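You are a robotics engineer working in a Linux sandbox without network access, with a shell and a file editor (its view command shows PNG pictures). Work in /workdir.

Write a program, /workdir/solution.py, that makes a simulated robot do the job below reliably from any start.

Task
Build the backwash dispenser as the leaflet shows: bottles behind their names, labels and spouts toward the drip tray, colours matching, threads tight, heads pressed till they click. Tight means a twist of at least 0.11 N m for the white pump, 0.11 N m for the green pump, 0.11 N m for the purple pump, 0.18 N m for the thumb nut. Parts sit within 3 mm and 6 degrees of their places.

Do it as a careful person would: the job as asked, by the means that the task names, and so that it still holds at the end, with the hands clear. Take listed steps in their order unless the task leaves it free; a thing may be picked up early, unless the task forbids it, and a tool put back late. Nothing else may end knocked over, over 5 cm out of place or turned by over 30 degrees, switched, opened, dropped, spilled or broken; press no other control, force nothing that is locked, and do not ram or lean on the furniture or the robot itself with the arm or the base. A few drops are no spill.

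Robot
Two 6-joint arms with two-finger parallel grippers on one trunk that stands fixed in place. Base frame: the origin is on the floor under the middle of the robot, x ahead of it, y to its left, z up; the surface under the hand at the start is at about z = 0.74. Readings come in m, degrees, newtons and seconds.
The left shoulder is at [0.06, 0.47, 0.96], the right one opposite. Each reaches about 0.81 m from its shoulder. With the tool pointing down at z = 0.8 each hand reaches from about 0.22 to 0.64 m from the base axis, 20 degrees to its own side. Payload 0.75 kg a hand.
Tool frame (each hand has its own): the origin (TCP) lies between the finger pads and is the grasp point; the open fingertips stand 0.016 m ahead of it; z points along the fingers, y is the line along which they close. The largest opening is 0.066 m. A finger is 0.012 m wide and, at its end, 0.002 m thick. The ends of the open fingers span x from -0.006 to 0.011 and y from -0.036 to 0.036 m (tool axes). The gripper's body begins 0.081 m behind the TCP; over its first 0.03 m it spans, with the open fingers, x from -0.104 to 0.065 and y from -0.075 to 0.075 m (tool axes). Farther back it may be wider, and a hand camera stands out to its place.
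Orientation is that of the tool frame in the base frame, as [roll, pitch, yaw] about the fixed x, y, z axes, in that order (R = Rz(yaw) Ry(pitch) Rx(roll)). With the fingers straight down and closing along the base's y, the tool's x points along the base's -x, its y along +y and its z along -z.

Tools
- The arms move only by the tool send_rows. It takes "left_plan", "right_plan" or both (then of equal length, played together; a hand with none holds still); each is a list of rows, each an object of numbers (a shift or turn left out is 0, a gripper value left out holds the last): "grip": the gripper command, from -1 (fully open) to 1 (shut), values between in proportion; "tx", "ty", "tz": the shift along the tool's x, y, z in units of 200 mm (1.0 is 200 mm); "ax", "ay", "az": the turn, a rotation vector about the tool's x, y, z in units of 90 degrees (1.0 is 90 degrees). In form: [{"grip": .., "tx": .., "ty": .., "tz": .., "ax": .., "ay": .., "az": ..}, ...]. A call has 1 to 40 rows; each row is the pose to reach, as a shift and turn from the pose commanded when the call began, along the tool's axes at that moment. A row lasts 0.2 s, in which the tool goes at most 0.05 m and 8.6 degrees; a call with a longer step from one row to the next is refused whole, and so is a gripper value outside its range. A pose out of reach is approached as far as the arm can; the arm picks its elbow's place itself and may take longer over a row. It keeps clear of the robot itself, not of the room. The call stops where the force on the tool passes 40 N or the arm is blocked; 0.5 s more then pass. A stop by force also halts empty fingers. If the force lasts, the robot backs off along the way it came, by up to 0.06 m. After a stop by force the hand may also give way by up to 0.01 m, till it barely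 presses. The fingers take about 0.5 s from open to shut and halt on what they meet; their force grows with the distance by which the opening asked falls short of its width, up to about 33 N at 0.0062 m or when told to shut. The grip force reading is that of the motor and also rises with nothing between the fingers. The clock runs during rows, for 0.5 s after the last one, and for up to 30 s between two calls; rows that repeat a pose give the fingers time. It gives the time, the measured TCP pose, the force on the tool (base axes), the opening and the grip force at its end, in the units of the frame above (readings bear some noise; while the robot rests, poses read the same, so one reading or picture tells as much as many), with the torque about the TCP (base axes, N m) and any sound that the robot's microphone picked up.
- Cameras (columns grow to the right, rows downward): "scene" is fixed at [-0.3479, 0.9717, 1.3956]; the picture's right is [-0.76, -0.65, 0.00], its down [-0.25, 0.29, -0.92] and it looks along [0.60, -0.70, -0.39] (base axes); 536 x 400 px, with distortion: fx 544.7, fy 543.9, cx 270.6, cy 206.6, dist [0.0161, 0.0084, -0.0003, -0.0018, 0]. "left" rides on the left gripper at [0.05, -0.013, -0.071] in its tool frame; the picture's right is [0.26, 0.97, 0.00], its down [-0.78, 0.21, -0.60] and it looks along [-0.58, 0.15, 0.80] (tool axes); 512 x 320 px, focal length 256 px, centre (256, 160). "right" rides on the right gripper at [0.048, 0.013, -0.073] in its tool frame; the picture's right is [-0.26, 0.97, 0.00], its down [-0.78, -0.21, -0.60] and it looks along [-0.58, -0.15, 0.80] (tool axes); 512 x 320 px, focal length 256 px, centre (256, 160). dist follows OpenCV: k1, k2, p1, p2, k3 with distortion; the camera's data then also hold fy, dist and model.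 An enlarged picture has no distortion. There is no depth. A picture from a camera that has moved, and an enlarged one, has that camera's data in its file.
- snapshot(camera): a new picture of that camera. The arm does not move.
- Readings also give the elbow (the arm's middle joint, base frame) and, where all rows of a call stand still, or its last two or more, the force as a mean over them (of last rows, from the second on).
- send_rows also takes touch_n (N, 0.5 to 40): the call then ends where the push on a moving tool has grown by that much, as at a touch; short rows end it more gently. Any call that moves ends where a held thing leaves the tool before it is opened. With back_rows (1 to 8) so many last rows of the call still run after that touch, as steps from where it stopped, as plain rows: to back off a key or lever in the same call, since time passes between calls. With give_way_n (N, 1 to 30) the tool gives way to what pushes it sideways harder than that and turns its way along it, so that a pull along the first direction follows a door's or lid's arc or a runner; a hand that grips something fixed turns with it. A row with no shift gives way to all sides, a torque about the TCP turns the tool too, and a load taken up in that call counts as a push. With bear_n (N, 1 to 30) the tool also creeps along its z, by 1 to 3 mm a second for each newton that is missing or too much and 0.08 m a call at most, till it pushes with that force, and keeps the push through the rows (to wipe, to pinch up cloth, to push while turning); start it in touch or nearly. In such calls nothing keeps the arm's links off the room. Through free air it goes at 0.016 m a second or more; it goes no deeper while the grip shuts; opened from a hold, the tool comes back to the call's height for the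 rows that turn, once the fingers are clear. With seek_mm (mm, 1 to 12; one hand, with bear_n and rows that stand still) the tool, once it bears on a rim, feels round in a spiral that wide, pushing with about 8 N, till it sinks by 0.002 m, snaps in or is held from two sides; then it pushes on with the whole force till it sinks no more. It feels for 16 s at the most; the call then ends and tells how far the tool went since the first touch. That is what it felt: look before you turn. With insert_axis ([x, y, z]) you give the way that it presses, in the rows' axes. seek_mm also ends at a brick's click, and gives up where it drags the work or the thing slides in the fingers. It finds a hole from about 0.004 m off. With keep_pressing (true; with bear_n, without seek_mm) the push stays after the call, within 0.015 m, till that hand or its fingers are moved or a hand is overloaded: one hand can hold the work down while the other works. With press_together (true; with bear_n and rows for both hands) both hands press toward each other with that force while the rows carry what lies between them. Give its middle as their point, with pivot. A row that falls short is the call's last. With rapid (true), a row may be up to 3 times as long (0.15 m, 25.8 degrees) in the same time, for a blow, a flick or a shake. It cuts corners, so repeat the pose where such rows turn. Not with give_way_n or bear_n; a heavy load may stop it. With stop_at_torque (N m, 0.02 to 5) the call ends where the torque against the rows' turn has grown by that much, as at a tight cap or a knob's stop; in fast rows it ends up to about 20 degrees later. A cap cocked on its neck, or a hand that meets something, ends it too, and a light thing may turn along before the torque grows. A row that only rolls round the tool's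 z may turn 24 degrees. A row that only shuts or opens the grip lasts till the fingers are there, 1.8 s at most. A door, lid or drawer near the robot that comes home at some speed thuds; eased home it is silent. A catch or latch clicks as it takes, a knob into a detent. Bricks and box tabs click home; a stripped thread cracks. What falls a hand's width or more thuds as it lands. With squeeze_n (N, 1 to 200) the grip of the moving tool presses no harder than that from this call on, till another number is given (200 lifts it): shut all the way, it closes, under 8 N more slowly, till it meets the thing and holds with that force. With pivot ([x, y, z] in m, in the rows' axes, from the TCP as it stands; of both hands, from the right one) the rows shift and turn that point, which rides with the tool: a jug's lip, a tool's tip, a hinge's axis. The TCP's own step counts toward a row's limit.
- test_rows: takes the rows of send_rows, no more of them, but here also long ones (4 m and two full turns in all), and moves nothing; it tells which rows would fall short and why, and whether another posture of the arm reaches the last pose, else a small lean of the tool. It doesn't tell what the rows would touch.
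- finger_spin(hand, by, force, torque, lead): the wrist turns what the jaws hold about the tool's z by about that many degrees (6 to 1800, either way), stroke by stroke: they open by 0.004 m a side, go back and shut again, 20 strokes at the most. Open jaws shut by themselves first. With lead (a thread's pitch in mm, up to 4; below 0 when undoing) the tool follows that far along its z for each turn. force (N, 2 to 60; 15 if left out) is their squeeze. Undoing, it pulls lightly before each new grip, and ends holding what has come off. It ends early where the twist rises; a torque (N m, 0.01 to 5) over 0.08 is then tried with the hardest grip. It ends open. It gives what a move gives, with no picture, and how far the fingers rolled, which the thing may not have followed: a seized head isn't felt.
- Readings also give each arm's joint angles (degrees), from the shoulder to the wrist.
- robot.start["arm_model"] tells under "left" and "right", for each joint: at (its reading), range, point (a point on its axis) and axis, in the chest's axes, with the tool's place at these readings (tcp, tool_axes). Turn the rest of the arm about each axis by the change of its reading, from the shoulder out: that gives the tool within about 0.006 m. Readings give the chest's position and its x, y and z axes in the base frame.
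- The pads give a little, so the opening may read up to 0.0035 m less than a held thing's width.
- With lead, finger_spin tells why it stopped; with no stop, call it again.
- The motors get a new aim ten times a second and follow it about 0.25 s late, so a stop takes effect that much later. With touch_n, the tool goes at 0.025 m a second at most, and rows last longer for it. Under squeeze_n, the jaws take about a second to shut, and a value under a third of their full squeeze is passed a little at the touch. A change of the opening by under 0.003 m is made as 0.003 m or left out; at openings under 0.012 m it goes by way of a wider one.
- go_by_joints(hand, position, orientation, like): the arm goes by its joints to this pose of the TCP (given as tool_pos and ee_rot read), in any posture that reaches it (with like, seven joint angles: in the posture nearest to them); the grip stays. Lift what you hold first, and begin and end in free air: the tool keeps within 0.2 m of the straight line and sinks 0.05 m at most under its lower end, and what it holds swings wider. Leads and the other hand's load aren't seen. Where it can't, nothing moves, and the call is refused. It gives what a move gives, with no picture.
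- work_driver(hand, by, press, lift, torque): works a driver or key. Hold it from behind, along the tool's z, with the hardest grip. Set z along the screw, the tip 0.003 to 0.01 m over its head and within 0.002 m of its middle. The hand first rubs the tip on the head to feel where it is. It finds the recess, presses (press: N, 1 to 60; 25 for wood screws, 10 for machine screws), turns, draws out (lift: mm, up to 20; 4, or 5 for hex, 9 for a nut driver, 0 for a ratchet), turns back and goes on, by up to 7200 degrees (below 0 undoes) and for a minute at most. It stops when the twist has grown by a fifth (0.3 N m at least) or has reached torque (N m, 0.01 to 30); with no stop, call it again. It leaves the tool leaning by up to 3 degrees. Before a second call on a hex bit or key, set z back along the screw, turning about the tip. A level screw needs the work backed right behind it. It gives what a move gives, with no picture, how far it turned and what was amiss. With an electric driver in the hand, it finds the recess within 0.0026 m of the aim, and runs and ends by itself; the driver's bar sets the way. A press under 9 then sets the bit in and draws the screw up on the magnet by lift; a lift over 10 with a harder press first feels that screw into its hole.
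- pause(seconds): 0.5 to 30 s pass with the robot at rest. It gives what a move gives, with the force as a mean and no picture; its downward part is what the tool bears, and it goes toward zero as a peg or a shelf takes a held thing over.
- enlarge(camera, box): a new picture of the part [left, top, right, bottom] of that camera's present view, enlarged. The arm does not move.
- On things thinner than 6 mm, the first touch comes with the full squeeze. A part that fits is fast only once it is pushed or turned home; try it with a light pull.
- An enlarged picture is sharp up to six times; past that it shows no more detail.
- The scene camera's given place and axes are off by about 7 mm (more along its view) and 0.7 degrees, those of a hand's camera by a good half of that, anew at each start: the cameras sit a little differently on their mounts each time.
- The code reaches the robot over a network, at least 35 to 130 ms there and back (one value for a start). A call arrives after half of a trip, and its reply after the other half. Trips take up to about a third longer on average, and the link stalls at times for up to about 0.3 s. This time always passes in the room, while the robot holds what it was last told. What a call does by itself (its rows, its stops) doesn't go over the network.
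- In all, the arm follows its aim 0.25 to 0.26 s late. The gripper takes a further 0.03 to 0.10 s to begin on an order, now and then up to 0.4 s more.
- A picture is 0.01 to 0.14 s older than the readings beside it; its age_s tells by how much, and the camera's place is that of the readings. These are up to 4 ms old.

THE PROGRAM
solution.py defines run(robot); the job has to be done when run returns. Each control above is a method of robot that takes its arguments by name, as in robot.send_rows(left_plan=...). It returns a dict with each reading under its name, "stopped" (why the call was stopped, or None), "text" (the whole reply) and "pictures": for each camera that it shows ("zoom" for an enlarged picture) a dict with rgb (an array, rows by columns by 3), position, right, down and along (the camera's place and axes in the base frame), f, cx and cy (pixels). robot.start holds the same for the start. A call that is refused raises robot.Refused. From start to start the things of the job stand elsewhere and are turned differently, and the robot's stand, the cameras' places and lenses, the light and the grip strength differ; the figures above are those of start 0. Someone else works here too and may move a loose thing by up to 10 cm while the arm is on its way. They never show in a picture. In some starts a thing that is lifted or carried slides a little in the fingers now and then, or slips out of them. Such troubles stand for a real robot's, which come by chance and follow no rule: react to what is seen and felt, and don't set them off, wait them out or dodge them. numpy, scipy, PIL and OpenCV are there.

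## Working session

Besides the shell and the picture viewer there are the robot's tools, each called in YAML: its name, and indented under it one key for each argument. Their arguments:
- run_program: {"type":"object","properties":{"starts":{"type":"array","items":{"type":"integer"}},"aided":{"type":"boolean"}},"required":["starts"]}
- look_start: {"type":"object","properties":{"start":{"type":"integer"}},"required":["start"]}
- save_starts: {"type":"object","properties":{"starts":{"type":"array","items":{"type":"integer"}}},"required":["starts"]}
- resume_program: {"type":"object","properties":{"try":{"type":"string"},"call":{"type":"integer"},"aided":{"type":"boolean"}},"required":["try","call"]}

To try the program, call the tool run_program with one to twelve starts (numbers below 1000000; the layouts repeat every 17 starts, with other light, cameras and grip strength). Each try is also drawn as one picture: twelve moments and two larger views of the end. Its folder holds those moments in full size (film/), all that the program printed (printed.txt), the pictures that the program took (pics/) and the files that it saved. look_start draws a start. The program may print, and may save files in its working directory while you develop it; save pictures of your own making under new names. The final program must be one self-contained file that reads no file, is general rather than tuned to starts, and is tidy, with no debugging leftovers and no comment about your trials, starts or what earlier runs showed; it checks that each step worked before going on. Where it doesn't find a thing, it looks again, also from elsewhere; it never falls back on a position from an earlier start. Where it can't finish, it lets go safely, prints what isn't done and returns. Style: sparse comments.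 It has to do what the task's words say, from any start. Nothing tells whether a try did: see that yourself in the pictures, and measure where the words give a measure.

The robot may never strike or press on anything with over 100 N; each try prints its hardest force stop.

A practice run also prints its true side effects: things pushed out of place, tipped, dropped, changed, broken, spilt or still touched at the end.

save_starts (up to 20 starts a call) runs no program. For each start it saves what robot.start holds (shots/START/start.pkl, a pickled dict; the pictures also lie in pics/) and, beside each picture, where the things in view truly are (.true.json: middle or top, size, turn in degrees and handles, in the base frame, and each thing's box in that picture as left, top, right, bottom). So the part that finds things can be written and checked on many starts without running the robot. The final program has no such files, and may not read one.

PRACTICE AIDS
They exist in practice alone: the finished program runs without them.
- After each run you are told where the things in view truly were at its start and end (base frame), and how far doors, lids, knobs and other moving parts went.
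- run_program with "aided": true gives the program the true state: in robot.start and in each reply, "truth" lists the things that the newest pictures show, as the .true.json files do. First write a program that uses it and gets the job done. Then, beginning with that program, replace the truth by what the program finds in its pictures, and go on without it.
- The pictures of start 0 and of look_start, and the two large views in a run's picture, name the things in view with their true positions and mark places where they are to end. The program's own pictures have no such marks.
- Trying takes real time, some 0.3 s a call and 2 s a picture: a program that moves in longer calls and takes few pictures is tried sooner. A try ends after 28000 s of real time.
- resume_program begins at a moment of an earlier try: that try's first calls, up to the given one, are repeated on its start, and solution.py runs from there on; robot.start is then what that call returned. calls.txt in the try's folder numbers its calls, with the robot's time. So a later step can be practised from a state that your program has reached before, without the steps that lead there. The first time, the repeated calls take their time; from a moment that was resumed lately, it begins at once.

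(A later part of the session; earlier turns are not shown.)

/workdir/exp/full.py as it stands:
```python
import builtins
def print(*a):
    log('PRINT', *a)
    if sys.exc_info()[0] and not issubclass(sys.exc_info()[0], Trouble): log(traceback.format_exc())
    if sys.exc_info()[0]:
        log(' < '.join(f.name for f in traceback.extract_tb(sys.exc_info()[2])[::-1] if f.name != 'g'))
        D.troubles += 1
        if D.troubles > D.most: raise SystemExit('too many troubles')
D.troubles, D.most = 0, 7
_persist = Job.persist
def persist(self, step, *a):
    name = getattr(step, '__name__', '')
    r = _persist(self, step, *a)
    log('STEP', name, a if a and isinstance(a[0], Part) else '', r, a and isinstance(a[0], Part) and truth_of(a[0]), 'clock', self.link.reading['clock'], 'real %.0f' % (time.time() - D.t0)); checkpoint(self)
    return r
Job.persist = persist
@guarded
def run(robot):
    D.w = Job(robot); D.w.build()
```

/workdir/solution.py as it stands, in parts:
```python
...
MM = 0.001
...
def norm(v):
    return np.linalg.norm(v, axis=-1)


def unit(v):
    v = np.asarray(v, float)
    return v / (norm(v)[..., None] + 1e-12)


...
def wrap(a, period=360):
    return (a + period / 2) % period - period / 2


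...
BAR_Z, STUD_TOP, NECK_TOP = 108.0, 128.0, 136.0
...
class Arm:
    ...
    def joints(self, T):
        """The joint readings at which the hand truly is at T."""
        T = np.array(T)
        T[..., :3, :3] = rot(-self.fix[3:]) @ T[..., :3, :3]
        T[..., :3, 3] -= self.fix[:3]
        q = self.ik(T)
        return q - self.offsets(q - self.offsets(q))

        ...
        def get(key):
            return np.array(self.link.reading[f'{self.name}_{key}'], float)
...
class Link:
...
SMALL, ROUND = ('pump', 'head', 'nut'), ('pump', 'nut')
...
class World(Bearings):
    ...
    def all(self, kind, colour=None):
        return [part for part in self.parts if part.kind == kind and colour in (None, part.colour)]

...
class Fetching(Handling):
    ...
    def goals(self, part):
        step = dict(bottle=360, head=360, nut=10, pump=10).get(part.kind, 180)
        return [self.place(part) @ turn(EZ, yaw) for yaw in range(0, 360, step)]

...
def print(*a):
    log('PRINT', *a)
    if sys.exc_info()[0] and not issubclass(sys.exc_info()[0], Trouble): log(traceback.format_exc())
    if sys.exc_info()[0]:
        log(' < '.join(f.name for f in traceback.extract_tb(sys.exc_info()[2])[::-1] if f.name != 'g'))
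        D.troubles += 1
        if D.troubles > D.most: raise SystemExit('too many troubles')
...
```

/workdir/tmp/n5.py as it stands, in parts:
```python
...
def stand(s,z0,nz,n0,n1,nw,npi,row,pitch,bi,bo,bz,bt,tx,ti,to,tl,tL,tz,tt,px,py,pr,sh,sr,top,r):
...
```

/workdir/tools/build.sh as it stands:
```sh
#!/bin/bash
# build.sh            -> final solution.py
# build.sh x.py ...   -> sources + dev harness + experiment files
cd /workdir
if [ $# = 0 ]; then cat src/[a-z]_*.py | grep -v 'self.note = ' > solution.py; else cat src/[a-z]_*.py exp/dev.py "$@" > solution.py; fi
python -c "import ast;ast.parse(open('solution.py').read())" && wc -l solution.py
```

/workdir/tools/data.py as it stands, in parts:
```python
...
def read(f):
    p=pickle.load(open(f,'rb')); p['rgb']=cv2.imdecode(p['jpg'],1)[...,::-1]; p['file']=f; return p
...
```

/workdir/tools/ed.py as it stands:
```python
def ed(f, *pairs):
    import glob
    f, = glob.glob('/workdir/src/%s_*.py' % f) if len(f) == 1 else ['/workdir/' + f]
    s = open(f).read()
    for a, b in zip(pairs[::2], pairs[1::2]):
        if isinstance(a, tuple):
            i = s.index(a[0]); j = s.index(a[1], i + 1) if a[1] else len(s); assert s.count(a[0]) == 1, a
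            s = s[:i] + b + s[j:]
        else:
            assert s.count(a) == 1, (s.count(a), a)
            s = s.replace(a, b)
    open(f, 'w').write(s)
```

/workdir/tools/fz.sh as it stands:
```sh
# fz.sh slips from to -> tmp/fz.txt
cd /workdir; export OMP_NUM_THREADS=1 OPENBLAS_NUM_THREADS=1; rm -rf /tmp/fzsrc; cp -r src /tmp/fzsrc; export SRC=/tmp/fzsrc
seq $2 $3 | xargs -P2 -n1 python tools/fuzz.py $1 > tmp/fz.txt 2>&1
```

```bash
cd /workdir && cat src/a_math.py src/e_arm.py
```

```text
"""Builds the backwash dispenser with two arms, guided by the hand cameras."""
import functools
import itertools

import cv2
import numpy as np
from scipy import ndimage
from scipy.optimize import least_squares
from scipy.spatial import ConvexHull
from scipy.spatial.transform import Rotation

MM = 0.001
DEG = np.pi / 180
TABLE = 0.74
EX, EY, EZ = np.eye(3)


# ---------------------------------------------------------------- poses

def rot(v):
    return cv2.Rodrigues(np.asarray(v, float))[0]


def rvec(R):
    v = np.array([R[2, 1] - R[1, 2], R[0, 2] - R[2, 0], R[1, 0] - R[0, 1]]) / 2
    s, c = np.sqrt(v @ v), (R[0, 0] + R[1, 1] + R[2, 2] - 1) / 2
    if s < 1e-6:
        return v if c > 0 else Rotation.from_matrix(R[:3, :3]).as_rotvec()
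    return v * np.arctan2(s, c) / s


def norm(v):
    return np.linalg.norm(v, axis=-1)


def unit(v):
    v = np.asarray(v, float)
    return v / (norm(v)[..., None] + 1e-12)


def frame(R=None, p=(0, 0, 0)):
    T = np.eye(4)
    if R is not None:
        T[:3, :3] = R[:3, :3]
    T[:3, 3] = p
    return T


def shift(x=0.0, y=0.0, z=0.0):
    return frame(None, (x, y, z))


def turn(axis, degrees):
    return frame(rot(np.asarray(axis, float) * degrees * DEG))


def flat(x, y, z, yaw):
    return frame(turn(EZ, yaw), (x, y, z))


def inv(T):
    return frame(T[:3, :3].T, -T[:3, :3].T @ T[:3, 3])


def apply(T, X):
    return np.asarray(X, float) @ T[:3, :3].T + T[:3, 3]


def twist(T):
    return np.r_[T[:3, 3], rvec(T)]


def untwist(d):
    return frame(rot(d[3:]), d[:3])


def wrap(a, period=360):
    return (a + period / 2) % period - period / 2


def heading(v):
    return np.arctan2(v[1], v[0]) / DEG


def yaw_of(T):
    return heading(T[:2, 0])


def angle(a, b):
    return np.arccos(np.clip(unit(a) @ unit(b), -1, 1)) / DEG


def align(a, b):
    """The smallest rotation that takes direction a to b."""
    axis = np.cross(a, b)
    if norm(axis) < 1e-9:
        axis = np.cross(a, EX if abs(unit(a)[0]) < 0.9 else EY)
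    return turn(unit(axis), angle(a, b))


def about(point, T):
    return shift(*point) @ T @ shift(*-np.asarray(point))


def between(A, B, s):
    R = A[:3, :3] @ rot(s * rvec(A[:3, :3].T @ B[:3, :3]))
    return frame(R, A[:3, 3] + s * (B[:3, 3] - A[:3, 3]))


def glide(A, B, s):
    """The pose a share of the way along the level arc from A to B."""
    a = yaw_of(B @ inv(A))
    chord = apply(turn(EZ, (s - 1) * a / 2), (B - A)[:3, 3]) * s * np.sinc(s * a / 360) / np.sinc(a / 360)
    return frame(turn(EZ, s * a) @ A, A[:3, 3] + chord)


def steps(A, B, mm, degrees):
    d = twist(inv(A) @ B)
    n = int(max(norm(d[:3]) / (mm * MM), norm(d[3:]) / (degrees * DEG))) + 1
    return [between(A, B, k / n) for k in range(1, n)] + [B]


def margins(mm, degrees):
    return np.r_[np.ones(3) * mm * MM, np.ones(3) * degrees * DEG]


def spread(mm, degrees):
    """A pose covariance from standard deviations."""
    return np.diag(margins(mm, degrees) ** 2)


def reframe(T):
    """Maps a small motion given in the axes of T to the axes that T is given in."""
    return np.kron(np.eye(2), T[:3, :3])



# ---------------------------------------------------------------- arms

UPPER, ELBOW_SET, FOREARM, HAND = 0.3, 0.06, 0.3, 0.2
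FLANGE = np.array([[0, 0, 1.0], [0, 1, 0], [-1, 0, 0]])
DOWN = frame(np.diag([-1.0, 1, -1]))
PLAY = np.array([0.3, 0.7, 0.33, 0.07, 0.13, 0.22])     # degrees by which friction holds each joint back
SAG = np.array([0, -0.8, 0.35, 0, -0.55, 0])            # degrees by which weight does
STIFF = np.array([200, 220, 200, 200, 200, 20]) * DEG ** 2      # J per square degree
WIDEST = 66


class Trouble(Exception):
    pass


def pointing(azimuth, tilt, roll=0.0):
    return turn(EZ, azimuth) @ turn(EY, -tilt) @ DOWN @ turn(EZ, roll)


def strain(Q):
    """How awkward postures are; infinite where the arm should not go."""
    waist, shoulder, elbow, roll, bend, spin = np.moveaxis(Q, -1, 0)
    ok = ((abs(waist) < 85) & (shoulder > -50) & (shoulder < 67) & (elbow > 33) & (elbow < 150)
          & (abs(roll) < 171) & (bend > 9) & (bend < 122) & (abs(spin) < 171))
    excess = [(shoulder - 55) / 7, (62 - elbow) / 14, (elbow - 130) / 12, (abs(roll) - 140) / 16,
              (30 - bend) / 9, (bend - 105) / 9, (abs(spin) - 145) / 13]
    return np.where(ok, (np.maximum(excess, 0) ** 2).sum(0), np.inf)


def possible(Q):
    return ((Q > (-90, -55, 28, -175, 8, -175)) & (Q < (90, 69, 152, 175, 122, 175))).all()


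class Arm:
    def __init__(self, link, name):
        self.link, self.name, self.side = link, name, 1 if name == 'left' else -1
        self.shoulder = np.array([0.06, 0.47 * self.side, 0]) + link.reading['chest position']
        self.parking = self.ik(shift(0.3, 0.39 * self.side, 1.12) @ pointing(-18 * self.side, 10))
        self.errors = np.zeros(9)
        self.fix = np.zeros(6)
        self.hand = Node(np.eye(4))
        self.fingers, self.pinch = Node(np.eye(4), self.hand), Node(np.eye(4), self.hand)
        self.held, self.origin, self.width, self.casts, self.astray = None, None, 0, [], False
        self.update()
        start = link.robot.start['pictures'][name]
        axes = Rotation.from_matrix(np.c_[start['right'], start['down'], start['along']]).as_matrix()
        self.camera = Node(inv(self.read) @ frame(axes, start['position']), self.hand)
        self.body = Node(np.eye(4), self.hand, hand_shape(None, self.side), self.camera)
        self.rest_here()
        self.map_view(Picture(start, self.camera))

    def __repr__(self):
        return self.name

    @property
    def load(self):
        return self.pinch.rel @ self.held.rel

    @property
    def empty(self):
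        return self.gap < self.width / 2

    def fk(self, q):
        A = turn(EZ, q[0]) @ turn(EY, q[1])
        F = shift(*self.shoulder) @ A @ shift(ELBOW_SET, 0, UPPER) @ turn(EY, q[2] - 90) @ shift(FOREARM)
        return F @ turn(EX, q[3]) @ turn(EY, q[4]) @ turn(EX, q[5]) @ frame(FLANGE, (HAND, 0, 0))

    def ik(self, T):
        w = T[..., :3, 3] - HAND * T[..., :3, 2] - self.shoulder
        upper, d = np.hypot(UPPER, ELBOW_SET), norm(w)
        waist, rise = np.arctan2(w[..., 1], w[..., 0]), np.arcsin(w[..., 2] / d)
        lift = np.arccos(np.clip((upper ** 2 + d * d - FOREARM ** 2) / (2 * upper * d), -1, 1))
        pitch = np.arccos(np.clip((FOREARM ** 2 + d * d - upper ** 2) / (2 * FOREARM * d), -1, 1)) - rise
        shoulder = np.arctan2(UPPER, ELBOW_SET) - rise - lift
        x, y, z = np.moveaxis(T[..., :3, :3] @ FLANGE.T, (-2, -1), (0, 1))
        x, y = x * np.cos(waist) + y * np.sin(waist), y * np.cos(waist) - x * np.sin(waist)
        x, z = x * np.cos(pitch) - z * np.sin(pitch), z * np.cos(pitch) + x * np.sin(pitch)
        return np.stack([waist, shoulder, pitch - shoulder + np.pi / 2, np.arctan2(y[0], -z[0]),
                         np.arccos(np.clip(x[0], -1, 1)), np.arctan2(x[1], x[2])], -1) / DEG

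    def offsets(self, q, errors=None):
        """How far the joints truly are from their readings."""
        e = self.errors if errors is None else errors
        a = np.moveaxis(q, -1, 0) * DEG
        pitch = a[1] + a[2] - np.pi / 2
        droop = np.cos(pitch) * np.cos(a[4]) * np.cos(a[3]) - np.sin(pitch) * np.sin(a[4])
        return e[:6] + np.stack([0 * pitch, e[6] * (np.sin(a[1] + 0.2) - 0.6), e[7] * (np.cos(pitch) - 0.85),
                                 -e[8] * np.cos(pitch) * np.sin(a[4]) * np.sin(a[3]), e[8] * droop, 0 * pitch], -1)

    def pose(self, q):
        T = self.fk(q + self.offsets(q))
        return frame(rot(self.fix[3:]) @ T[:3, :3], T[:3, 3] + self.fix[:3])

    def joints(self, T):
        """The joint readings at which the hand truly is at T."""
        T = np.array(T)
        T[..., :3, :3] = rot(-self.fix[3:]) @ T[..., :3, :3]
        T[..., :3, 3] -= self.fix[:3]
        q = self.ik(T)
        return q - self.offsets(q - self.offsets(q))

    def load_at(self, q):
        return apply(self.pose(q) @ self.load, self.held.shape.middle)

    def bearing(self, q, X, slack):
        """The posture like q that has the load at X, tilted by at most some degrees."""
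        T = self.pose(q) @ self.load
        T = turn(unit(np.cross(T[:3, 2], EZ)), max(angle(T[:3, 2], EZ) - slack, 0)) @ T
        return self.joints(shift(*X - apply(T, self.held.shape.middle)) @ T @ inv(self.load))

    def model(self):
        return self.fk(self.q + self.offsets(self.q))

    def trust_sight(self):
        T, M = self.hand.rel, self.model()
        self.fix = np.r_[T[:3, 3] - M[:3, 3], rvec(T[:3, :3] @ M[:3, :3].T)]

    def trust_joints(self):
        self.fix = np.zeros(6)
        self.update()

    def update(self):
        def get(key):
            return np.array(self.link.reading[f'{self.name}_{key}'], float)
        self.read = frame(Rotation.from_euler('xyz', get('ee_rot'), degrees=True).as_matrix(), get('tool_pos'))
        self.q = self.ik(self.read)
        self.flipped = get('joint angles')[5] < 0
        self.gap, self.force, self.torque = get('finger_gap') / MM, get('contact_force'), get('wrist_torque')
        self.hand.rel = self.pose(self.q)
        self.fingers.shape = finger_shape(round(float(self.gap)), 0.8)

    def rest_here(self):
        self.command, self.bias, self.taut = self.fk(self.q + SAG), SAG.copy(), np.zeros(6)

    def rebase(self):
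        """Puts what the bias has learnt down to an error in the reckoned command, which adds up from row to row."""
        self.command, self.bias = self.fk(self.ik(self.command) + SAG - self.bias), SAG.copy()

    def send(self, poses, gap=None, **options):
        """Plays commanded poses; gives the reason if the robot stopped short."""
        poses = [T for A, B in zip([self.command] + poses, poses) for T in steps(A, B, 48, 8.3)]
        for i in range(0, len(poses), 40):
            rows = [dict(zip(('tx', 'ty', 'tz', 'ax', 'ay', 'az'),
                             (twist(inv(self.command) @ T) / np.repeat([0.2, np.pi / 2], 3)).round(7).tolist()))
                    for T in poses[i:i + 40]]
            if gap is not None:
                rows[0]['grip'] = float(np.clip(1 - 2 * gap / WIDEST, -1, 1))
            reply = self.link.call('send_rows', **{self.name + '_plan': rows}, **options)
            stopped = reply['stopped']
            self.command = poses[i:i + 40][-1]
            if not stopped and 'out of reach' in reply['text']:
                stopped, self.astray = 'out of reach', True
            if stopped:
                self.rest_here()
            if self.held and gap is None and self.empty:
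                raise Trouble(f'the {self.held} slipped out')
            if stopped:
                return stopped

    def grip(self, gap, squeeze=200, rows=1):
        self.send([self.command] * rows, gap, squeeze_n=squeeze)

    def follow(self, way, speed=1.0, free=True, rest=0, **options):
        """Goes through joint readings, leading each joint by what friction and weight take off it."""
        aims, last = [self.ik(self.command)], self.q
        learning = min(0.4 + np.abs(way[-1] - last).max() / 15, 1)
        for q in way:
            self.taut = np.clip(self.taut + (q - last) / 0.12, -1, 1)
            aims.append(q + self.bias + self.taut * PLAY)
            last = q
        aims = np.array(aims)
        s = np.linspace(0, len(way), 4 * len(way) + int(np.abs(np.diff(aims, axis=0)).sum() / 3) + 1)

        def at(s):
            return [self.fk(q) for q in np.array([np.interp(s, range(len(aims)), a) for a in aims.T]).T]
        fine = at(s)
        d = np.array([twist(inv(A) @ B) for A, B in zip(fine, fine[1:])])
        time = np.r_[0, np.cumsum(np.maximum(norm(d[:, :3]) / 0.04, norm(d[:, 3:]) / (7.5 * DEG)))]
        n = int(time[-1] / speed) + 1
        pace = np.r_[0.35, 0.7, np.ones(n - 2), 0.7, 0.35] if n > 3 else np.ones(n)
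        poses = at(np.interp(np.cumsum(pace) / pace.sum() * time[-1], time, s))
        stopped = self.send(poses[:-1] + [fine[-1]] * (1 + rest), **options)
        if free and not stopped:
            self.bias += learning * (np.clip(aims[-1] - self.q - self.taut * PLAY, -4, 4) - self.bias)
        return stopped

    def relax(self):
        """Takes the strain off whatever the hand holds."""
        self.bias, self.taut = SAG.copy(), np.zeros(6)
        self.follow([self.q], 0.3, free=False)

    def slide(self, T, speed=0.25, via=(), **options):
        way = self.joints([S for A, B in zip([self.hand.T, *via], [*via, T]) for S in steps(A, B, 8, 4)])
        if np.abs(np.diff(np.vstack([self.q, way]), axis=0)).max() > 45 or way[:, 2].min() < 20:
            raise Trouble(f'the {self.name} arm cannot get there')
        stopped = self.follow(way, speed, **options)
        self.rebase()
        return stopped

    def miss(self, T, point):
        """What takes the hand to T: the shift of a point of it and a turn, in the room's axes."""
        H = self.hand.T
        return np.r_[apply(T, point) - apply(H, point), rvec(T[:3, :3] @ H[:3, :3].T)]

    def jacobian(self, point):
        return np.array([self.miss(self.pose(self.q + 0.01 * d), point) / 0.01 for d in np.eye(6)]).T

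    def edge(self, T, scale, point):
        """One short step toward T that spares joints which would first have to take up their play."""
        miss, J, best = self.miss(T, point) / scale, self.jacobian(point) / scale[:, None], None
        for use in itertools.product((0, 1), repeat=3):
            use = np.r_[use, 1, 1, 1]
            A = J * use
            step = np.linalg.solve(A.T @ A + 0.02 * np.eye(6), A.T @ miss)
            doubt = use * (0.05 + 0.15 * PLAY * (1 - self.taut * np.sign(step)))
            cost = ((miss - A @ step) ** 2).sum() + ((J * doubt) ** 2).sum()
            if best is None or cost < best[0]:
                best = cost, step
        return self.follow([self.q + best[1]])

    def settle(self, T, scale, point=(0, 0, 0), tries=5):
        for _ in range(tries):
            if np.abs(self.miss(T, point) / scale).max() < 1 or self.edge(T, scale, point):
                break
        return np.abs(self.miss(T, point) / scale).max() < 1

    def sink(self, T, scale, point, step=3 * MM, patience=4):
        """Lowers the hand to T in short steps, keeping it right over T; tells whether nothing held it up."""
        lowest, stalled, bias = np.inf, 0, self.bias.copy()
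        while stalled <= patience:
            miss = self.miss(T, point)
            height = -miss[2]
            if height < 0.8 * MM:
                return True
            stalled += 1
            if height < lowest - 0.3 * step:
                lowest, stalled, bias = height, 0, self.bias.copy()
            down = step if np.abs(miss / scale)[:2].max() < 1.5 else 0.4 * step
            if self.edge(shift(z=max(height - down, -MM)) @ T, scale, point):
                break
        self.bias = bias
        return False

    def wiggle(self, T, point, force, radius=0.0, yaw=0.0, rows=36):
        """Presses straight down while the hand spirals round the upright through T, and comes back to it."""
        J, scale, miss = self.jacobian(point), margins(0.3, (1.5, 1.5, 0.2)), self.miss(T, point) * (1, 1, 0, 1, 1, 1)
        steer = np.linalg.pinv(J / scale[:, None] * (1, 0, 1, 1, 1, 1), 1e-3) / scale
        poses, last = [], self.q
        for k in range(1, rows + 1):
            reach = radius * MM * np.interp(k / rows, (0, 0.85, 1), (0.2, 1, 0))
            d = reach * np.cos(0.7 * k), reach * np.sin(0.7 * k), 0, 0, 0, yaw * DEG * np.sin(k * 4 * np.pi / rows)
            q = self.q + steer @ (miss + d) - J[2] * force * min(k / 3, 1) / STIFF
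            self.taut, last = np.clip(self.taut + (q - last) / 0.12, -1, 1), q
            poses.append(self.fk(q + self.bias + self.taut * PLAY))
        return self.send(poses)

    def reset(self, q):
        """Goes by the joints, so that the wrist is bent the usual way and the command is within reach."""
        T = self.fk(q)
        like = np.insert(q * (-self.side, 1, 1, -self.side, 1, -self.side), 2, 0)
        self.link.call('go_by_joints', hand=self.name, position=T[:3, 3].tolist(), like=like.tolist(),
                       orientation=Rotation.from_matrix(T[:3, :3]).as_euler('xyz', degrees=True).tolist())
        self.astray = False
        self.rest_here()

    def map_view(self, wide):
        u = np.mgrid[4:wide.size[0]:8, 4:wide.size[1]:8].transpose(1, 2, 0)
        X = self.camera.p + 0.3 * wide.rays(u.reshape(-1, 2))
        free = ~hidden(self.camera.p, X, [self.fingers], grow=1.5 * MM).reshape(u.shape[:2])
        self.view = free & wide.inside(u, 10), wide.f / 8, wide.centre / 8

    def sees(self, c):
        """Whether points, given in the camera's axes, show in the picture past the open fingers."""
        free, f, centre = self.view
        u = np.clip(c[..., :2] / np.maximum(c[..., 2:], 1e-4) * f + centre, 0, np.array(free.shape) - 1).astype(int)
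        return free[u[..., 0], u[..., 1]]

    def picture(self, box=None):
        if box is not None:
            reply = self.link.call('enlarge', camera=self.name, box=[int(v) for v in box])
            return Picture(reply['pictures']['zoom'], self.camera)
        wide = Picture(self.link.call('snapshot', camera=self.name)['pictures'][self.name], self.camera)
        if self.casts:
            wide.classify(np.median(self.casts, axis=0))
        return wide

    def enlarge(self, wide, X, most=4.0):
        """A closer picture of the points X, in a list; none if they fill the wide one."""
        u = np.clip(wide.project(X), 0, wide.size)
        share = max((np.ptp(u, axis=0) / wide.size).max() + 0.06, 1 / most)
        if share > 0.75:
            return []
        half = share * wide.size / 2
        middle = np.clip((u.min(0) + u.max(0)) / 2, half, wide.size - half)
        return [self.picture([*middle - half, *middle + half])]


class Link:
    def __init__(self, robot):
        self.robot, self.reading, self.heard = robot, dict(robot.start), ''
        self.arms = [Arm(self, 'left'), Arm(self, 'right')]

    def call(self, name, **arguments):
        try:
            reply = getattr(self.robot, name)(**arguments)
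        except self.robot.Refused as refusal:
            raise Trouble(f'{name} was refused: {refusal}')
        self.reading.update({key: value for key, value in reply.items() if key != 'pictures'})
        self.heard += str(reply.get('heard') or '')
        for arm in self.arms:
            arm.update()
        return reply
```

```bash
cd /workdir && cat src/g_world.py; tools/build.sh; python -m pyflakes solution.py 2>&1 | head; awk '{ if (length($0)>130) print FILENAME": "FNR": "length($0) }' solution.py; grep -n '#' solution.py | grep -v -- '-----' | cut -c1-170
```

```text
# ---------------------------------------------------------------- getting about and getting one's bearings

SIGHT_LINES = np.array([pointing(azimuth, slant, roll) for slant in (0, 15, 30, 45, 60)
                        for azimuth in range(0, 360, 30 if slant else 360) for roll in range(0, 360, 30)])
ERROR_MODES = np.c_[np.diag([0.3, 0.35, 0.35, 0.5, 0.5, 0.5, 0.5, 0.7, 0.3]), [-1.0, 0, 0, 2.8, 0, 0, 0, 0, 0],
                    [0, 0.85, -1.3, 0, 1.7, 0, 0, 0, 0], [0, 0, 0, 0, 0, 2.4, 0, 0, 0]]


def whitener(cov):
    return np.linalg.inv(np.linalg.cholesky(cov))


class Bearings:
    """Knows where the hands truly are and moves them through free air."""

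    def __init__(self, robot):
        self.link = Link(robot)
        self.arms = self.link.arms
        self.stand = Part('stand', shift(0.55, 0, TABLE))
        self.leaflet = Part('leaflet', shift(0.63, 0, TABLE))
        self.leaflet.attach(self.stand)
        self.things, self.sightings = [self.stand, self.leaflet], []
        self.bench, self.floor, self.bounds = self.stand.T, TABLE + 0.13, (-0.55, 0.7)
        self.parked, self.chance, self.leaflet_seen = [], np.random.default_rng(0), 10

    def other(self, arm):
        return self.arms[arm is self.arms[0]]

    def inland(self, X):
        """How far points are from the bench's edges."""
        x, y, _ = np.moveaxis(apply(inv(self.bench), X), -1, 0)
        return np.min([x + 0.27, 0.36 - x, 0.63 - abs(y)], axis=0)

    def bodies(self, *without):
        return [b for b in self.things if b not in without] + [b for arm in self.arms for b in (arm.fingers, arm.body)]

    def space(self, *without, arm=None):
        bodies = [b for b in self.things if b not in without and not (arm and b is arm.held)]
        return Space(bodies + ([self.other(arm).body, self.other(arm).fingers] if arm else []), self.bounds, self.floor)

    def go(self, arm, q, speed=1.0):
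        other = self.other(arm)
        if other not in self.parked:
            self.travel(other, other.parking)
        self.parked = [other]
        self.travel(arm, q, speed)

    def travel(self, arm, q, speed=1.0):
        if q is None:
            raise Trouble(f'the {arm} arm finds no place to look from')
        if arm.astray or arm.flipped:
            arm.reset(arm.parking if arm.flipped else arm.q)
        arm.trust_joints()
        arm.rebase()
        stopped = arm.follow(self.space(arm=arm).route(arm, q, round(float(arm.gap)), self.inland), speed)
        arm.rebase()
        if stopped:
            raise Trouble(f'the {arm} arm was stopped on its way: {stopped}')

    def vantage(self, arm, X, weights, targets, distances, others, near=0.33, wish=None):
        """The share of the weighted points that the arm's camera can see at best, and the posture for it."""
        eye = arm.camera.rel[:3, 3]
        sight = shift(*eye) @ align(EZ, (0.004, 0, 0.016) - eye)
        H = np.vstack([shift(*t) @ SIGHT_LINES @ shift(z=-d) @ inv(sight) for t in targets for d in distances])
        Q = arm.joints(H)
        keep = (strain(Q) < 4) & (H[:, 2, 3] > self.floor + 0.04)
        H, Q = H[keep], Q[keep]
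        C = H @ arm.camera.rel
        c = (X - C[:, None, :3, 3]) @ C[:, :3, :3]
        gain = arm.sees(c) * np.minimum(near / norm(c), 1) ** 2 * weights
        gain *= np.exp(-0.05 * strain(Q) - np.abs(Q - arm.q).max(1) / 1500)[:, None]
        if wish:
            gain *= wish(Q, C)[:, None]
        best, space, bound = (0, None), self.space(arm=arm), gain.sum(1)
        for k in np.argsort(-bound)[:400]:
            if bound[k] <= 1.03 * best[0]:
                break
            if space.travel_room(arm, Q[k], WIDEST).min() > 20:
                best = max(best, (gain[k] @ ~hidden(C[k, :3, 3], X, others), Q[k]), key=lambda b: b[0])
        return best

    def fit_camera(self, arm):
        """Finds how the camera sits on the hand, from the fingers' outlines."""
        given, pairs = {arm.camera: arm.camera.rel}, []
        for gap in (14, 40, WIDEST):
            arm.grip(gap)
            pairs.append((arm.picture(), Node(np.eye(4), arm.hand, finger_shape(round(float(arm.gap), 1)))))
        wide, fingers = pairs[-1]
        T = search(wide, fingers, [arm.hand.T @ shift(z=z * MM) for z in range(-9, 10, 3)], 14, on_table=False)[0][1]
        arm.camera.rel = inv(T) @ arm.camera.T
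        for reach in (8, 5, 3):
            fit = Fit([], [], {arm.camera: spread(3.5, 0.3)}, (), reach, given, pairs)
        arm.map_view(wide)
        return np.mean([fit.score(body) for _, body in pairs])

    def sight_stand(self, arm, wide, reach):
        probe, best = Node(self.stand.T, None, self.stand.shape), (0, None)
        steps = np.arange(-reach, reach + 1, 60) * MM
        poses = [self.stand.T @ flat(x, y, 0, yaw) for x in steps for y in steps for yaw in range(-20, 21, 4)]
        for _, probe.rel in search(wide, probe, poses, 60, [arm.fingers], 7):
            for span in (18, 10, 5):
                fit = Fit([wide], [probe], {probe: spread(20, 5)}, [arm.fingers], span)
            best = max(best, (fit.score(probe), probe.T), key=lambda b: b[0])
            if best[0] > 0.82:
                break
        if best[0] < 0.68:
            return False
        probe.T = best[1]
        pics = [wide] + arm.enlarge(wide, apply(probe.T, probe.shape.corners))
        fit = Fit(pics, [probe], {arm.hand: spread(20, 5)}, [arm.fingers], 2.5)
        self.sightings.append((arm, arm.q, inv(probe.T) @ arm.hand.T, whitener(fit.cov(arm.hand) + spread(1, 0.2))))
        around = apply(probe.T, [(x, y, 0) for x in np.arange(-0.2, 0.1, 0.03) for y in np.arange(-0.3, 0.3, 0.03)])
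        arm.casts += wide.at(wide.hues[..., :2], around[wide.shows(around, [probe, arm.fingers])]).tolist()
        self.solve_joints()
        return True

    def sight_leaflet(self, arm, wide):
        probe, others = Node(np.eye(4), None, self.leaflet.shape), [arm.fingers, self.stand]
        poses = [self.stand.T @ flat(x, y, 0, yaw) for x in (0.12, 0.18, 0.24) for y in np.arange(-0.18, 0.19, 0.06)
                 for yaw in range(-12, 13, 6)]
        for _, probe.T in search(wide, probe, poses, 35, others, 6, 2):
            for span in (16, 8, 4):
                fit = Fit([wide], [probe], {probe: spread((20, 20, 2), (0.3, 0.3, 3))}, others, span)
            seen = fit.seen.get(probe, 0) * fit.score(probe) ** 6
            if seen > self.leaflet_seen and fit.cov(probe)[1, 1] < (4 * MM) ** 2:
                self.leaflet_seen, self.leaflet.T = seen, probe.T

    def solve_joints(self):
        """Fits the stand's place and both arms' joint errors to the sightings of the stand."""
        prior = whitener(ERROR_MODES @ ERROR_MODES.T)

        def residuals(x):
            S, errors = flat(*x[:2] * MM, TABLE, x[2]), dict(zip(self.arms, x[3:].reshape(2, -1)))
            return np.concatenate([prior @ e for e in errors.values()] + [
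                W @ twist(inv(S @ H) @ arm.fk(q + arm.offsets(q, errors[arm]))) for arm, q, H, W in self.sightings])
        x = np.r_[self.stand.p[:2] / MM, yaw_of(self.stand.T), self.arms[0].errors, self.arms[1].errors]
        x = least_squares(residuals, x, loss='soft_l1', f_scale=2.5, ftol=1e-4).x
        misfit = norm(residuals(x)[18:].reshape(-1, 6))
        if len(misfit) > 3 and misfit.max() > 8:
            del self.sightings[misfit.argmax()]
            return self.solve_joints()
        self.stand.T = flat(*x[:2] * MM, TABLE, x[2])
        for arm, errors in zip(self.arms, x[3:].reshape(2, -1)):
            arm.errors = errors
            arm.trust_joints()

    def calibrate(self):
        X = self.stand.shape.edges[::25, :3]
        for arm in self.arms:
            been, camera = [], 0

            def novelty(Q, C):
                apart = np.min([norm((Q - q) * (2, 2, 1, 1, 1, 1)) for q in been] + [np.full(len(Q), 150)], axis=0)
                return (apart + 30) * (C[:, 2, 3] > TABLE + 0.26) * (1 if self.sightings else C[:, 2, 3] - TABLE)
            while sum(s[0] is arm for s in self.sightings) < 5:
                if len(been) == 12:
                    raise Trouble(f'the {arm} camera does not find the stand')
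                distances = (0.3, 0.36) if self.sightings else (0.4,)
                been.append(self.vantage(arm, apply(self.stand.T, X), 1, [self.stand.p], distances, (), 0.4, novelty)[1])
                if camera < 0.6:
                    self.go(arm, arm.parking + (0, 5 * len(been), -5 * len(been), 0, 0, 0))
                    arm.reset(arm.q)
                    camera = self.fit_camera(arm)
                self.go(arm, been[-1])
                wide = arm.picture()
                if self.sight_stand(arm, wide, 30 if self.sightings else 120) and self.leaflet_seen < 50:
                    self.sight_leaflet(arm, wide)
        self.leaflet.attach(None)
2869 solution.py
python3.13: No module named pyflakes
solution.py: 1403: 131
solution.py: 1871: 131
solution.py: 2832: 133
273:        self.eye = eye      # a camera that the body carries, and hides nothing from
306:# The stand's x points away from the robot, its y to the left. Labels and spouts face -x.
483:        self.faces = {0, 1, 2, 3}       # where a bottle's label may be
484:        self.fallen = False             # whether it may lie any way up, and on other things
799:PLAY = np.array([0.3, 0.7, 0.33, 0.07, 0.13, 0.22])     # degrees by which friction holds each joint back
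800:SAG = np.array([0, -0.8, 0.35, 0, -0.55, 0])            # degrees by which weight does
801:STIFF = np.array([200, 220, 200, 200, 200, 20]) * DEG ** 2      # J per square degree
1110:PAD = 3.5       # mm from the TCP to the middle of the pads, along the tool's x
1111:LET_GO = 9      # mm by which the fingers open to let go
1112:TRUNK = 0.178, 0.95     # x and z of the robot's own crossbeam
1113:STRIDE = np.array([1.5, 1.5, 2, 4, 4, 6])       # degrees of each joint that move the hand about as far
1114:MAKESHIFT = 2   # the cost of a grasp that only serves to fetch a pump
1167:        for azimuth, tilt in itertools.product(range(0, 360, 90), range(90, 271, 5)):      # only to drag it by its foot
1174:        out = [(G, width, gap, 5 * G[0, 1] ** 4) for G, width, gap, _ in out]       # fingers clear of the spout
1621:# For each kind: the tint of its bulk, that patch's height, least width and greatest distance from the middle (mm),
1622:# and the step and period of the turns to try.
2447:# How far over its seat a part meets the rim and is past it (mm), and how nearly square it has to be (degrees).
2451:# For threaded parts: height, width and depth of the grasp (mm), the squeeze to tighten with and the twist asked for.
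2453:DRAG = 0.09     # N m that the joints' friction adds to a twist
2666:                # A stop would jolt the part backward, so firm strokes run on till the fingers slide.
2667:                # The twist felt at their end depends on where the knurl then is.
2684:MOST_TOW = 0.04, 12       # how far the stand may be drawn and turned
```

```bash
cd /workdir && sed -n '1403p;1871p;2832p' solution.py && cat > tools/lint.py <<'E'
import ast,re,collections
src=open('/workdir/solution.py').read(); tree=ast.parse(src)
words=collections.Counter(re.findall(r'\w+',src))
for n in ast.walk(tree):
    if isinstance(n,(ast.FunctionDef,ast.ClassDef)) and words[n.name]<2 and not n.name.startswith('__'): print('unused def',n.name,n.lineno)
    if isinstance(n,ast.FunctionDef):
        st={m.id for m in ast.walk(n) if isinstance(m,ast.Name) and isinstance(m.ctx,ast.Store)}|{a.arg for a in n.args.args}
        ld={m.id for m in ast.walk(n) if isinstance(m,ast.Name) and isinstance(m.ctx,ast.Load)}
        if st-ld-{'_','self'}: print(n.name,n.lineno,st-ld-{'_','self'})
for n in tree.body:
    if isinstance(n,ast.Assign):
        for m in ast.walk(n.targets[0]):
            if isinstance(m,ast.Name) and words[m.id]<2: print('unused const',m.id)
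st={m.attr for m in ast.walk(tree) if isinstance(m,ast.Attribute) and isinstance(m.ctx,ast.Store)}; ld={m.attr for m in ast.walk(tree) if isinstance(m,ast.Attribute) and isinstance(m.ctx,ast.Load)}
print('attrs never read',st-ld)
E
python tools/lint.py
```

```text
                cost += ((np.diff(self.arms[a].joints([start, goals[g]] @ self.G[i]), axis=0)[0, 3:] / (120, 120, 240)) ** 2).sum()
            return np.minimum(0.7 + np.abs(Q - arm.q).max(1) / 100, np.where(unit(C[:, :3, 3] - part.middle)[:, 2] > 0.93, 0.7, 1))
            parts = sorted(self.all(kind), key=lambda part: part.colour != 'green' if kind in SMALL else norm(part.p - self.stand.p))
unused def wrap 77
aside 2146 {'Q'}
unused const NECK_TOP
attrs never read {'force'}
```

```bash
cd /workdir && grep -n "NECK_TOP" src/*.py exp/*.py tools/*.py | head -5; grep -ln "wrap(" exp/*.py tools/*.py; grep -ln "\.force" exp/*.py tools/*.py; sed -n 1,12p src/c_models.py; cat exp/dev.py | head -60
```

```text
src/c_models.py:7:BAR_Z, STUD_TOP, NECK_TOP = 108.0, 128.0, 136.0
exp/e11.py
exp/e7.py
exp/e8.py
exp/spies.py


# ---------------------------------------------------------------- the parts and the hand (mm)
# The stand's x points away from the robot, its y to the left. Labels and spouts face -x.

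PLATE, ROW, PITCH, POST, TRAY_X = 12.0, 36.0, 70.0, 128.0, -24.0
BAR_Z, STUD_TOP, NECK_TOP = 108.0, 128.0, 136.0


def built(build, *args):
    s = Shape()
    build(s, *args)


# ======================================================================== DEV HARNESS
import pickle, sys, time, traceback, os, builtins
np.set_printoptions(precision=2, suppress=True, linewidth=200)
cv2.setNumThreads(1)
class D: f = None; n = 0; truth = {}; calls = []; w = None; t0 = 0; save = True; edges = False
def log(*a):
    if D.f is None: D.f = open('out.txt', 'w', buffering=1)
    builtins.print('[%d]' % D.n, *a, file=D.f)
def ps(T): return '%s yaw %.1f tilt %.1f' % ((T[:3, 3] / MM).round(1), yaw_of(T), tilt_of(T))
def tw(d): return '%s mm %s deg' % ((d[:3] / MM).round(2), (d[3:] / DEG).round(2))
def kind_of(name):
    for k in ('holder', 'head', 'pump', 'stand', 'bottle', 'tray', 'grid', 'nut'):
        if k in name: return k
    return 'bar' if name == 'locking bar' else None
def colour_of(name):
    return dict(white='white', green='green', purple='purple', shampoo='white', conditioner='green', toner='purple').get(name.split()[0])
def true_pose(t):
    k = kind_of(t['name']); T = flat(*t['centre'][:2], t['foot_top_z'][0], t['yaw'] + 90)
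    return T @ shift(0.0165) if k == 'head' else T
def note_truth(L):
    for t in L or []:
        key = t['name']
        if 'nut' in key:
            old = [k for k in D.truth if 'nut' in k and norm(np.subtract(D.truth[k]['centre'], t['centre'])) < 0.02]
            key = old[0] if old else 'thumb nut %d' % len(D.truth)
        D.truth[key] = dict(t, n=D.n)
_call = Link.call
def call(self, name, **a):
    D.n += 1
    cmd = {arm.name: [arm.ik(arm.command @ untwist(np.array([r.get(k, 0) for k in ('tx', 'ty', 'tz', 'ax', 'ay', 'az')]) * np.repeat([0.2, np.pi / 2], 3))) for r in a[arm.name + '_plan']] for arm in self.arms if arm.name + '_plan' in a}
    r = _call(self, name, **a)
    note_truth(r.get('truth'))
    D.calls.append(dict(n=D.n, name=name, cmd=cmd, q={arm.name: arm.q for arm in self.arms}, opt={k: (len(v) if 'plan' in k else v) for k, v in a.items()}, **{k: v for k, v in r.items() if k not in ('pictures', 'truth')}))
    if r.get('stopped') or r.get('heard'): log('   *', name, (r.get('stopped') or '')[:90], r.get('heard'))
    return r
Link.call = call
def state():
    return [(b.kind, b.colour, b.T) for b in D.w.things]
_picture = Arm.picture
def picture(self, box=None):
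    p = _picture(self, box); p.n = D.n
    if D.save:
        pickle.dump(dict(jpg=cv2.imencode('.jpg', p.rgb[..., ::-1], [cv2.IMWRITE_JPEG_QUALITY, 97, cv2.IMWRITE_JPEG_SAMPLING_FACTOR, cv2.IMWRITE_JPEG_SAMPLING_FACTOR_444])[1], f=p.f, cx=p.centre[0] + .5, cy=p.centre[1] + .5, box=box,
            arm=self.name, q=self.q, gap=self.gap, H=self.hand.T, mount=self.camera.rel, things=state(), truth=self.link.reading.get('truth'),
            held=self.held and D.w.things.index(self.held)), open('p%05d%s.pkl' % (D.n, 'w' if box is None else 'z'), 'wb'))
    return p
Arm.picture = picture
def spy(cls, name, show=lambda r, *a, **k: r):
    f = getattr(cls, name)
    def g(*a, **k):
        r = f(*a, **k); log(name, show(r, *a, **k)); return r
    g.__name__ = name; setattr(cls, name, g)
def guarded(main):
    def run(robot):
        D.t0 = time.time(); note_truth(robot.start.get('truth'))
        try: main(robot)
        except BaseException: log(traceback.format_exc()); builtins.print(traceback.format_exc().splitlines()[-1])
        log('end: real %.0f s, cpu %.0f s, clock %s' % (time.time() - D.t0, time.process_time(), D.calls and D.calls[-1].get('clock')))
```

```bash
cd /workdir && cat > tmp/ed64.py <<'E'
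from ed import ed
ed('a', """def wrap(a, period=360):
    return (a + period / 2) % period - period / 2


""", "")
ed('c', "BAR_Z, STUD_TOP, NECK_TOP = 108.0, 128.0, 136.0", "BAR_Z, STUD_TOP = 108.0, 128.0")
ed('e', "self.gap, self.force, self.torque = get('finger_gap') / MM, get('contact_force'), get('wrist_torque')",
   "self.gap, self.torque = get('finger_gap') / MM, get('wrist_torque')")
ed('f', """                cost += ((np.diff(self.arms[a].joints([start, goals[g]] @ self.G[i]), axis=0)[0, 3:] / (120, 120, 240)) ** 2).sum()
""", """                wrist = np.subtract(*self.arms[a].joints([start, goals[g]] @ self.G[i]))[3:]
                cost += ((wrist / (120, 120, 240)) ** 2).sum()
""")
ed('h', """            return np.minimum(0.7 + np.abs(Q - arm.q).max(1) / 100, np.where(unit(C[:, :3, 3] - part.middle)[:, 2] > 0.93, 0.7, 1))
""", """            overhead = unit(C[:, :3, 3] - part.middle)[:, 2] > 0.93
            return np.minimum(0.7 + np.abs(Q - arm.q).max(1) / 100, np.where(overhead, 0.7, 1))
""")
ed('l', """            parts = sorted(self.all(kind), key=lambda part: part.colour != 'green' if kind in SMALL else norm(part.p - self.stand.p))
""", """            parts = sorted(self.all(kind), key=lambda b: b.colour != 'green' if kind in SMALL else norm(b.p - self.stand.p))
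""")
ed('exp/dev.py', "_call = Link.call\n", "Arm.force = property(lambda a: np.array(a.link.reading[a.name + '_contact_force'], float))\n_call = Link.call\n")
E
PYTHONPATH=tools python tmp/ed64.py; grep -n "wrap(" exp/spies.py exp/full.py exp/dev.py tools/*.py | head; tools/build.sh; python tools/lint.py; cp solution.py tmp/sol050.py; bash tools/fz.sh 0 8 9; cut -c1-200 tmp/fz.txt
```

```text
2867 solution.py
aside 2144 {'Q'}
attrs never read set()
8 L8 ok 90s pumW:R5> nut:R1> MOVE nut [ 402 -230  748] pumP:R13> heaG:R2> heaP:R3> heaW:R2>
9 L9 ok 127s nut:R1> pumP:R6> pumW:R4> heaG:R2> heaP:R2> heaW:R1>
```

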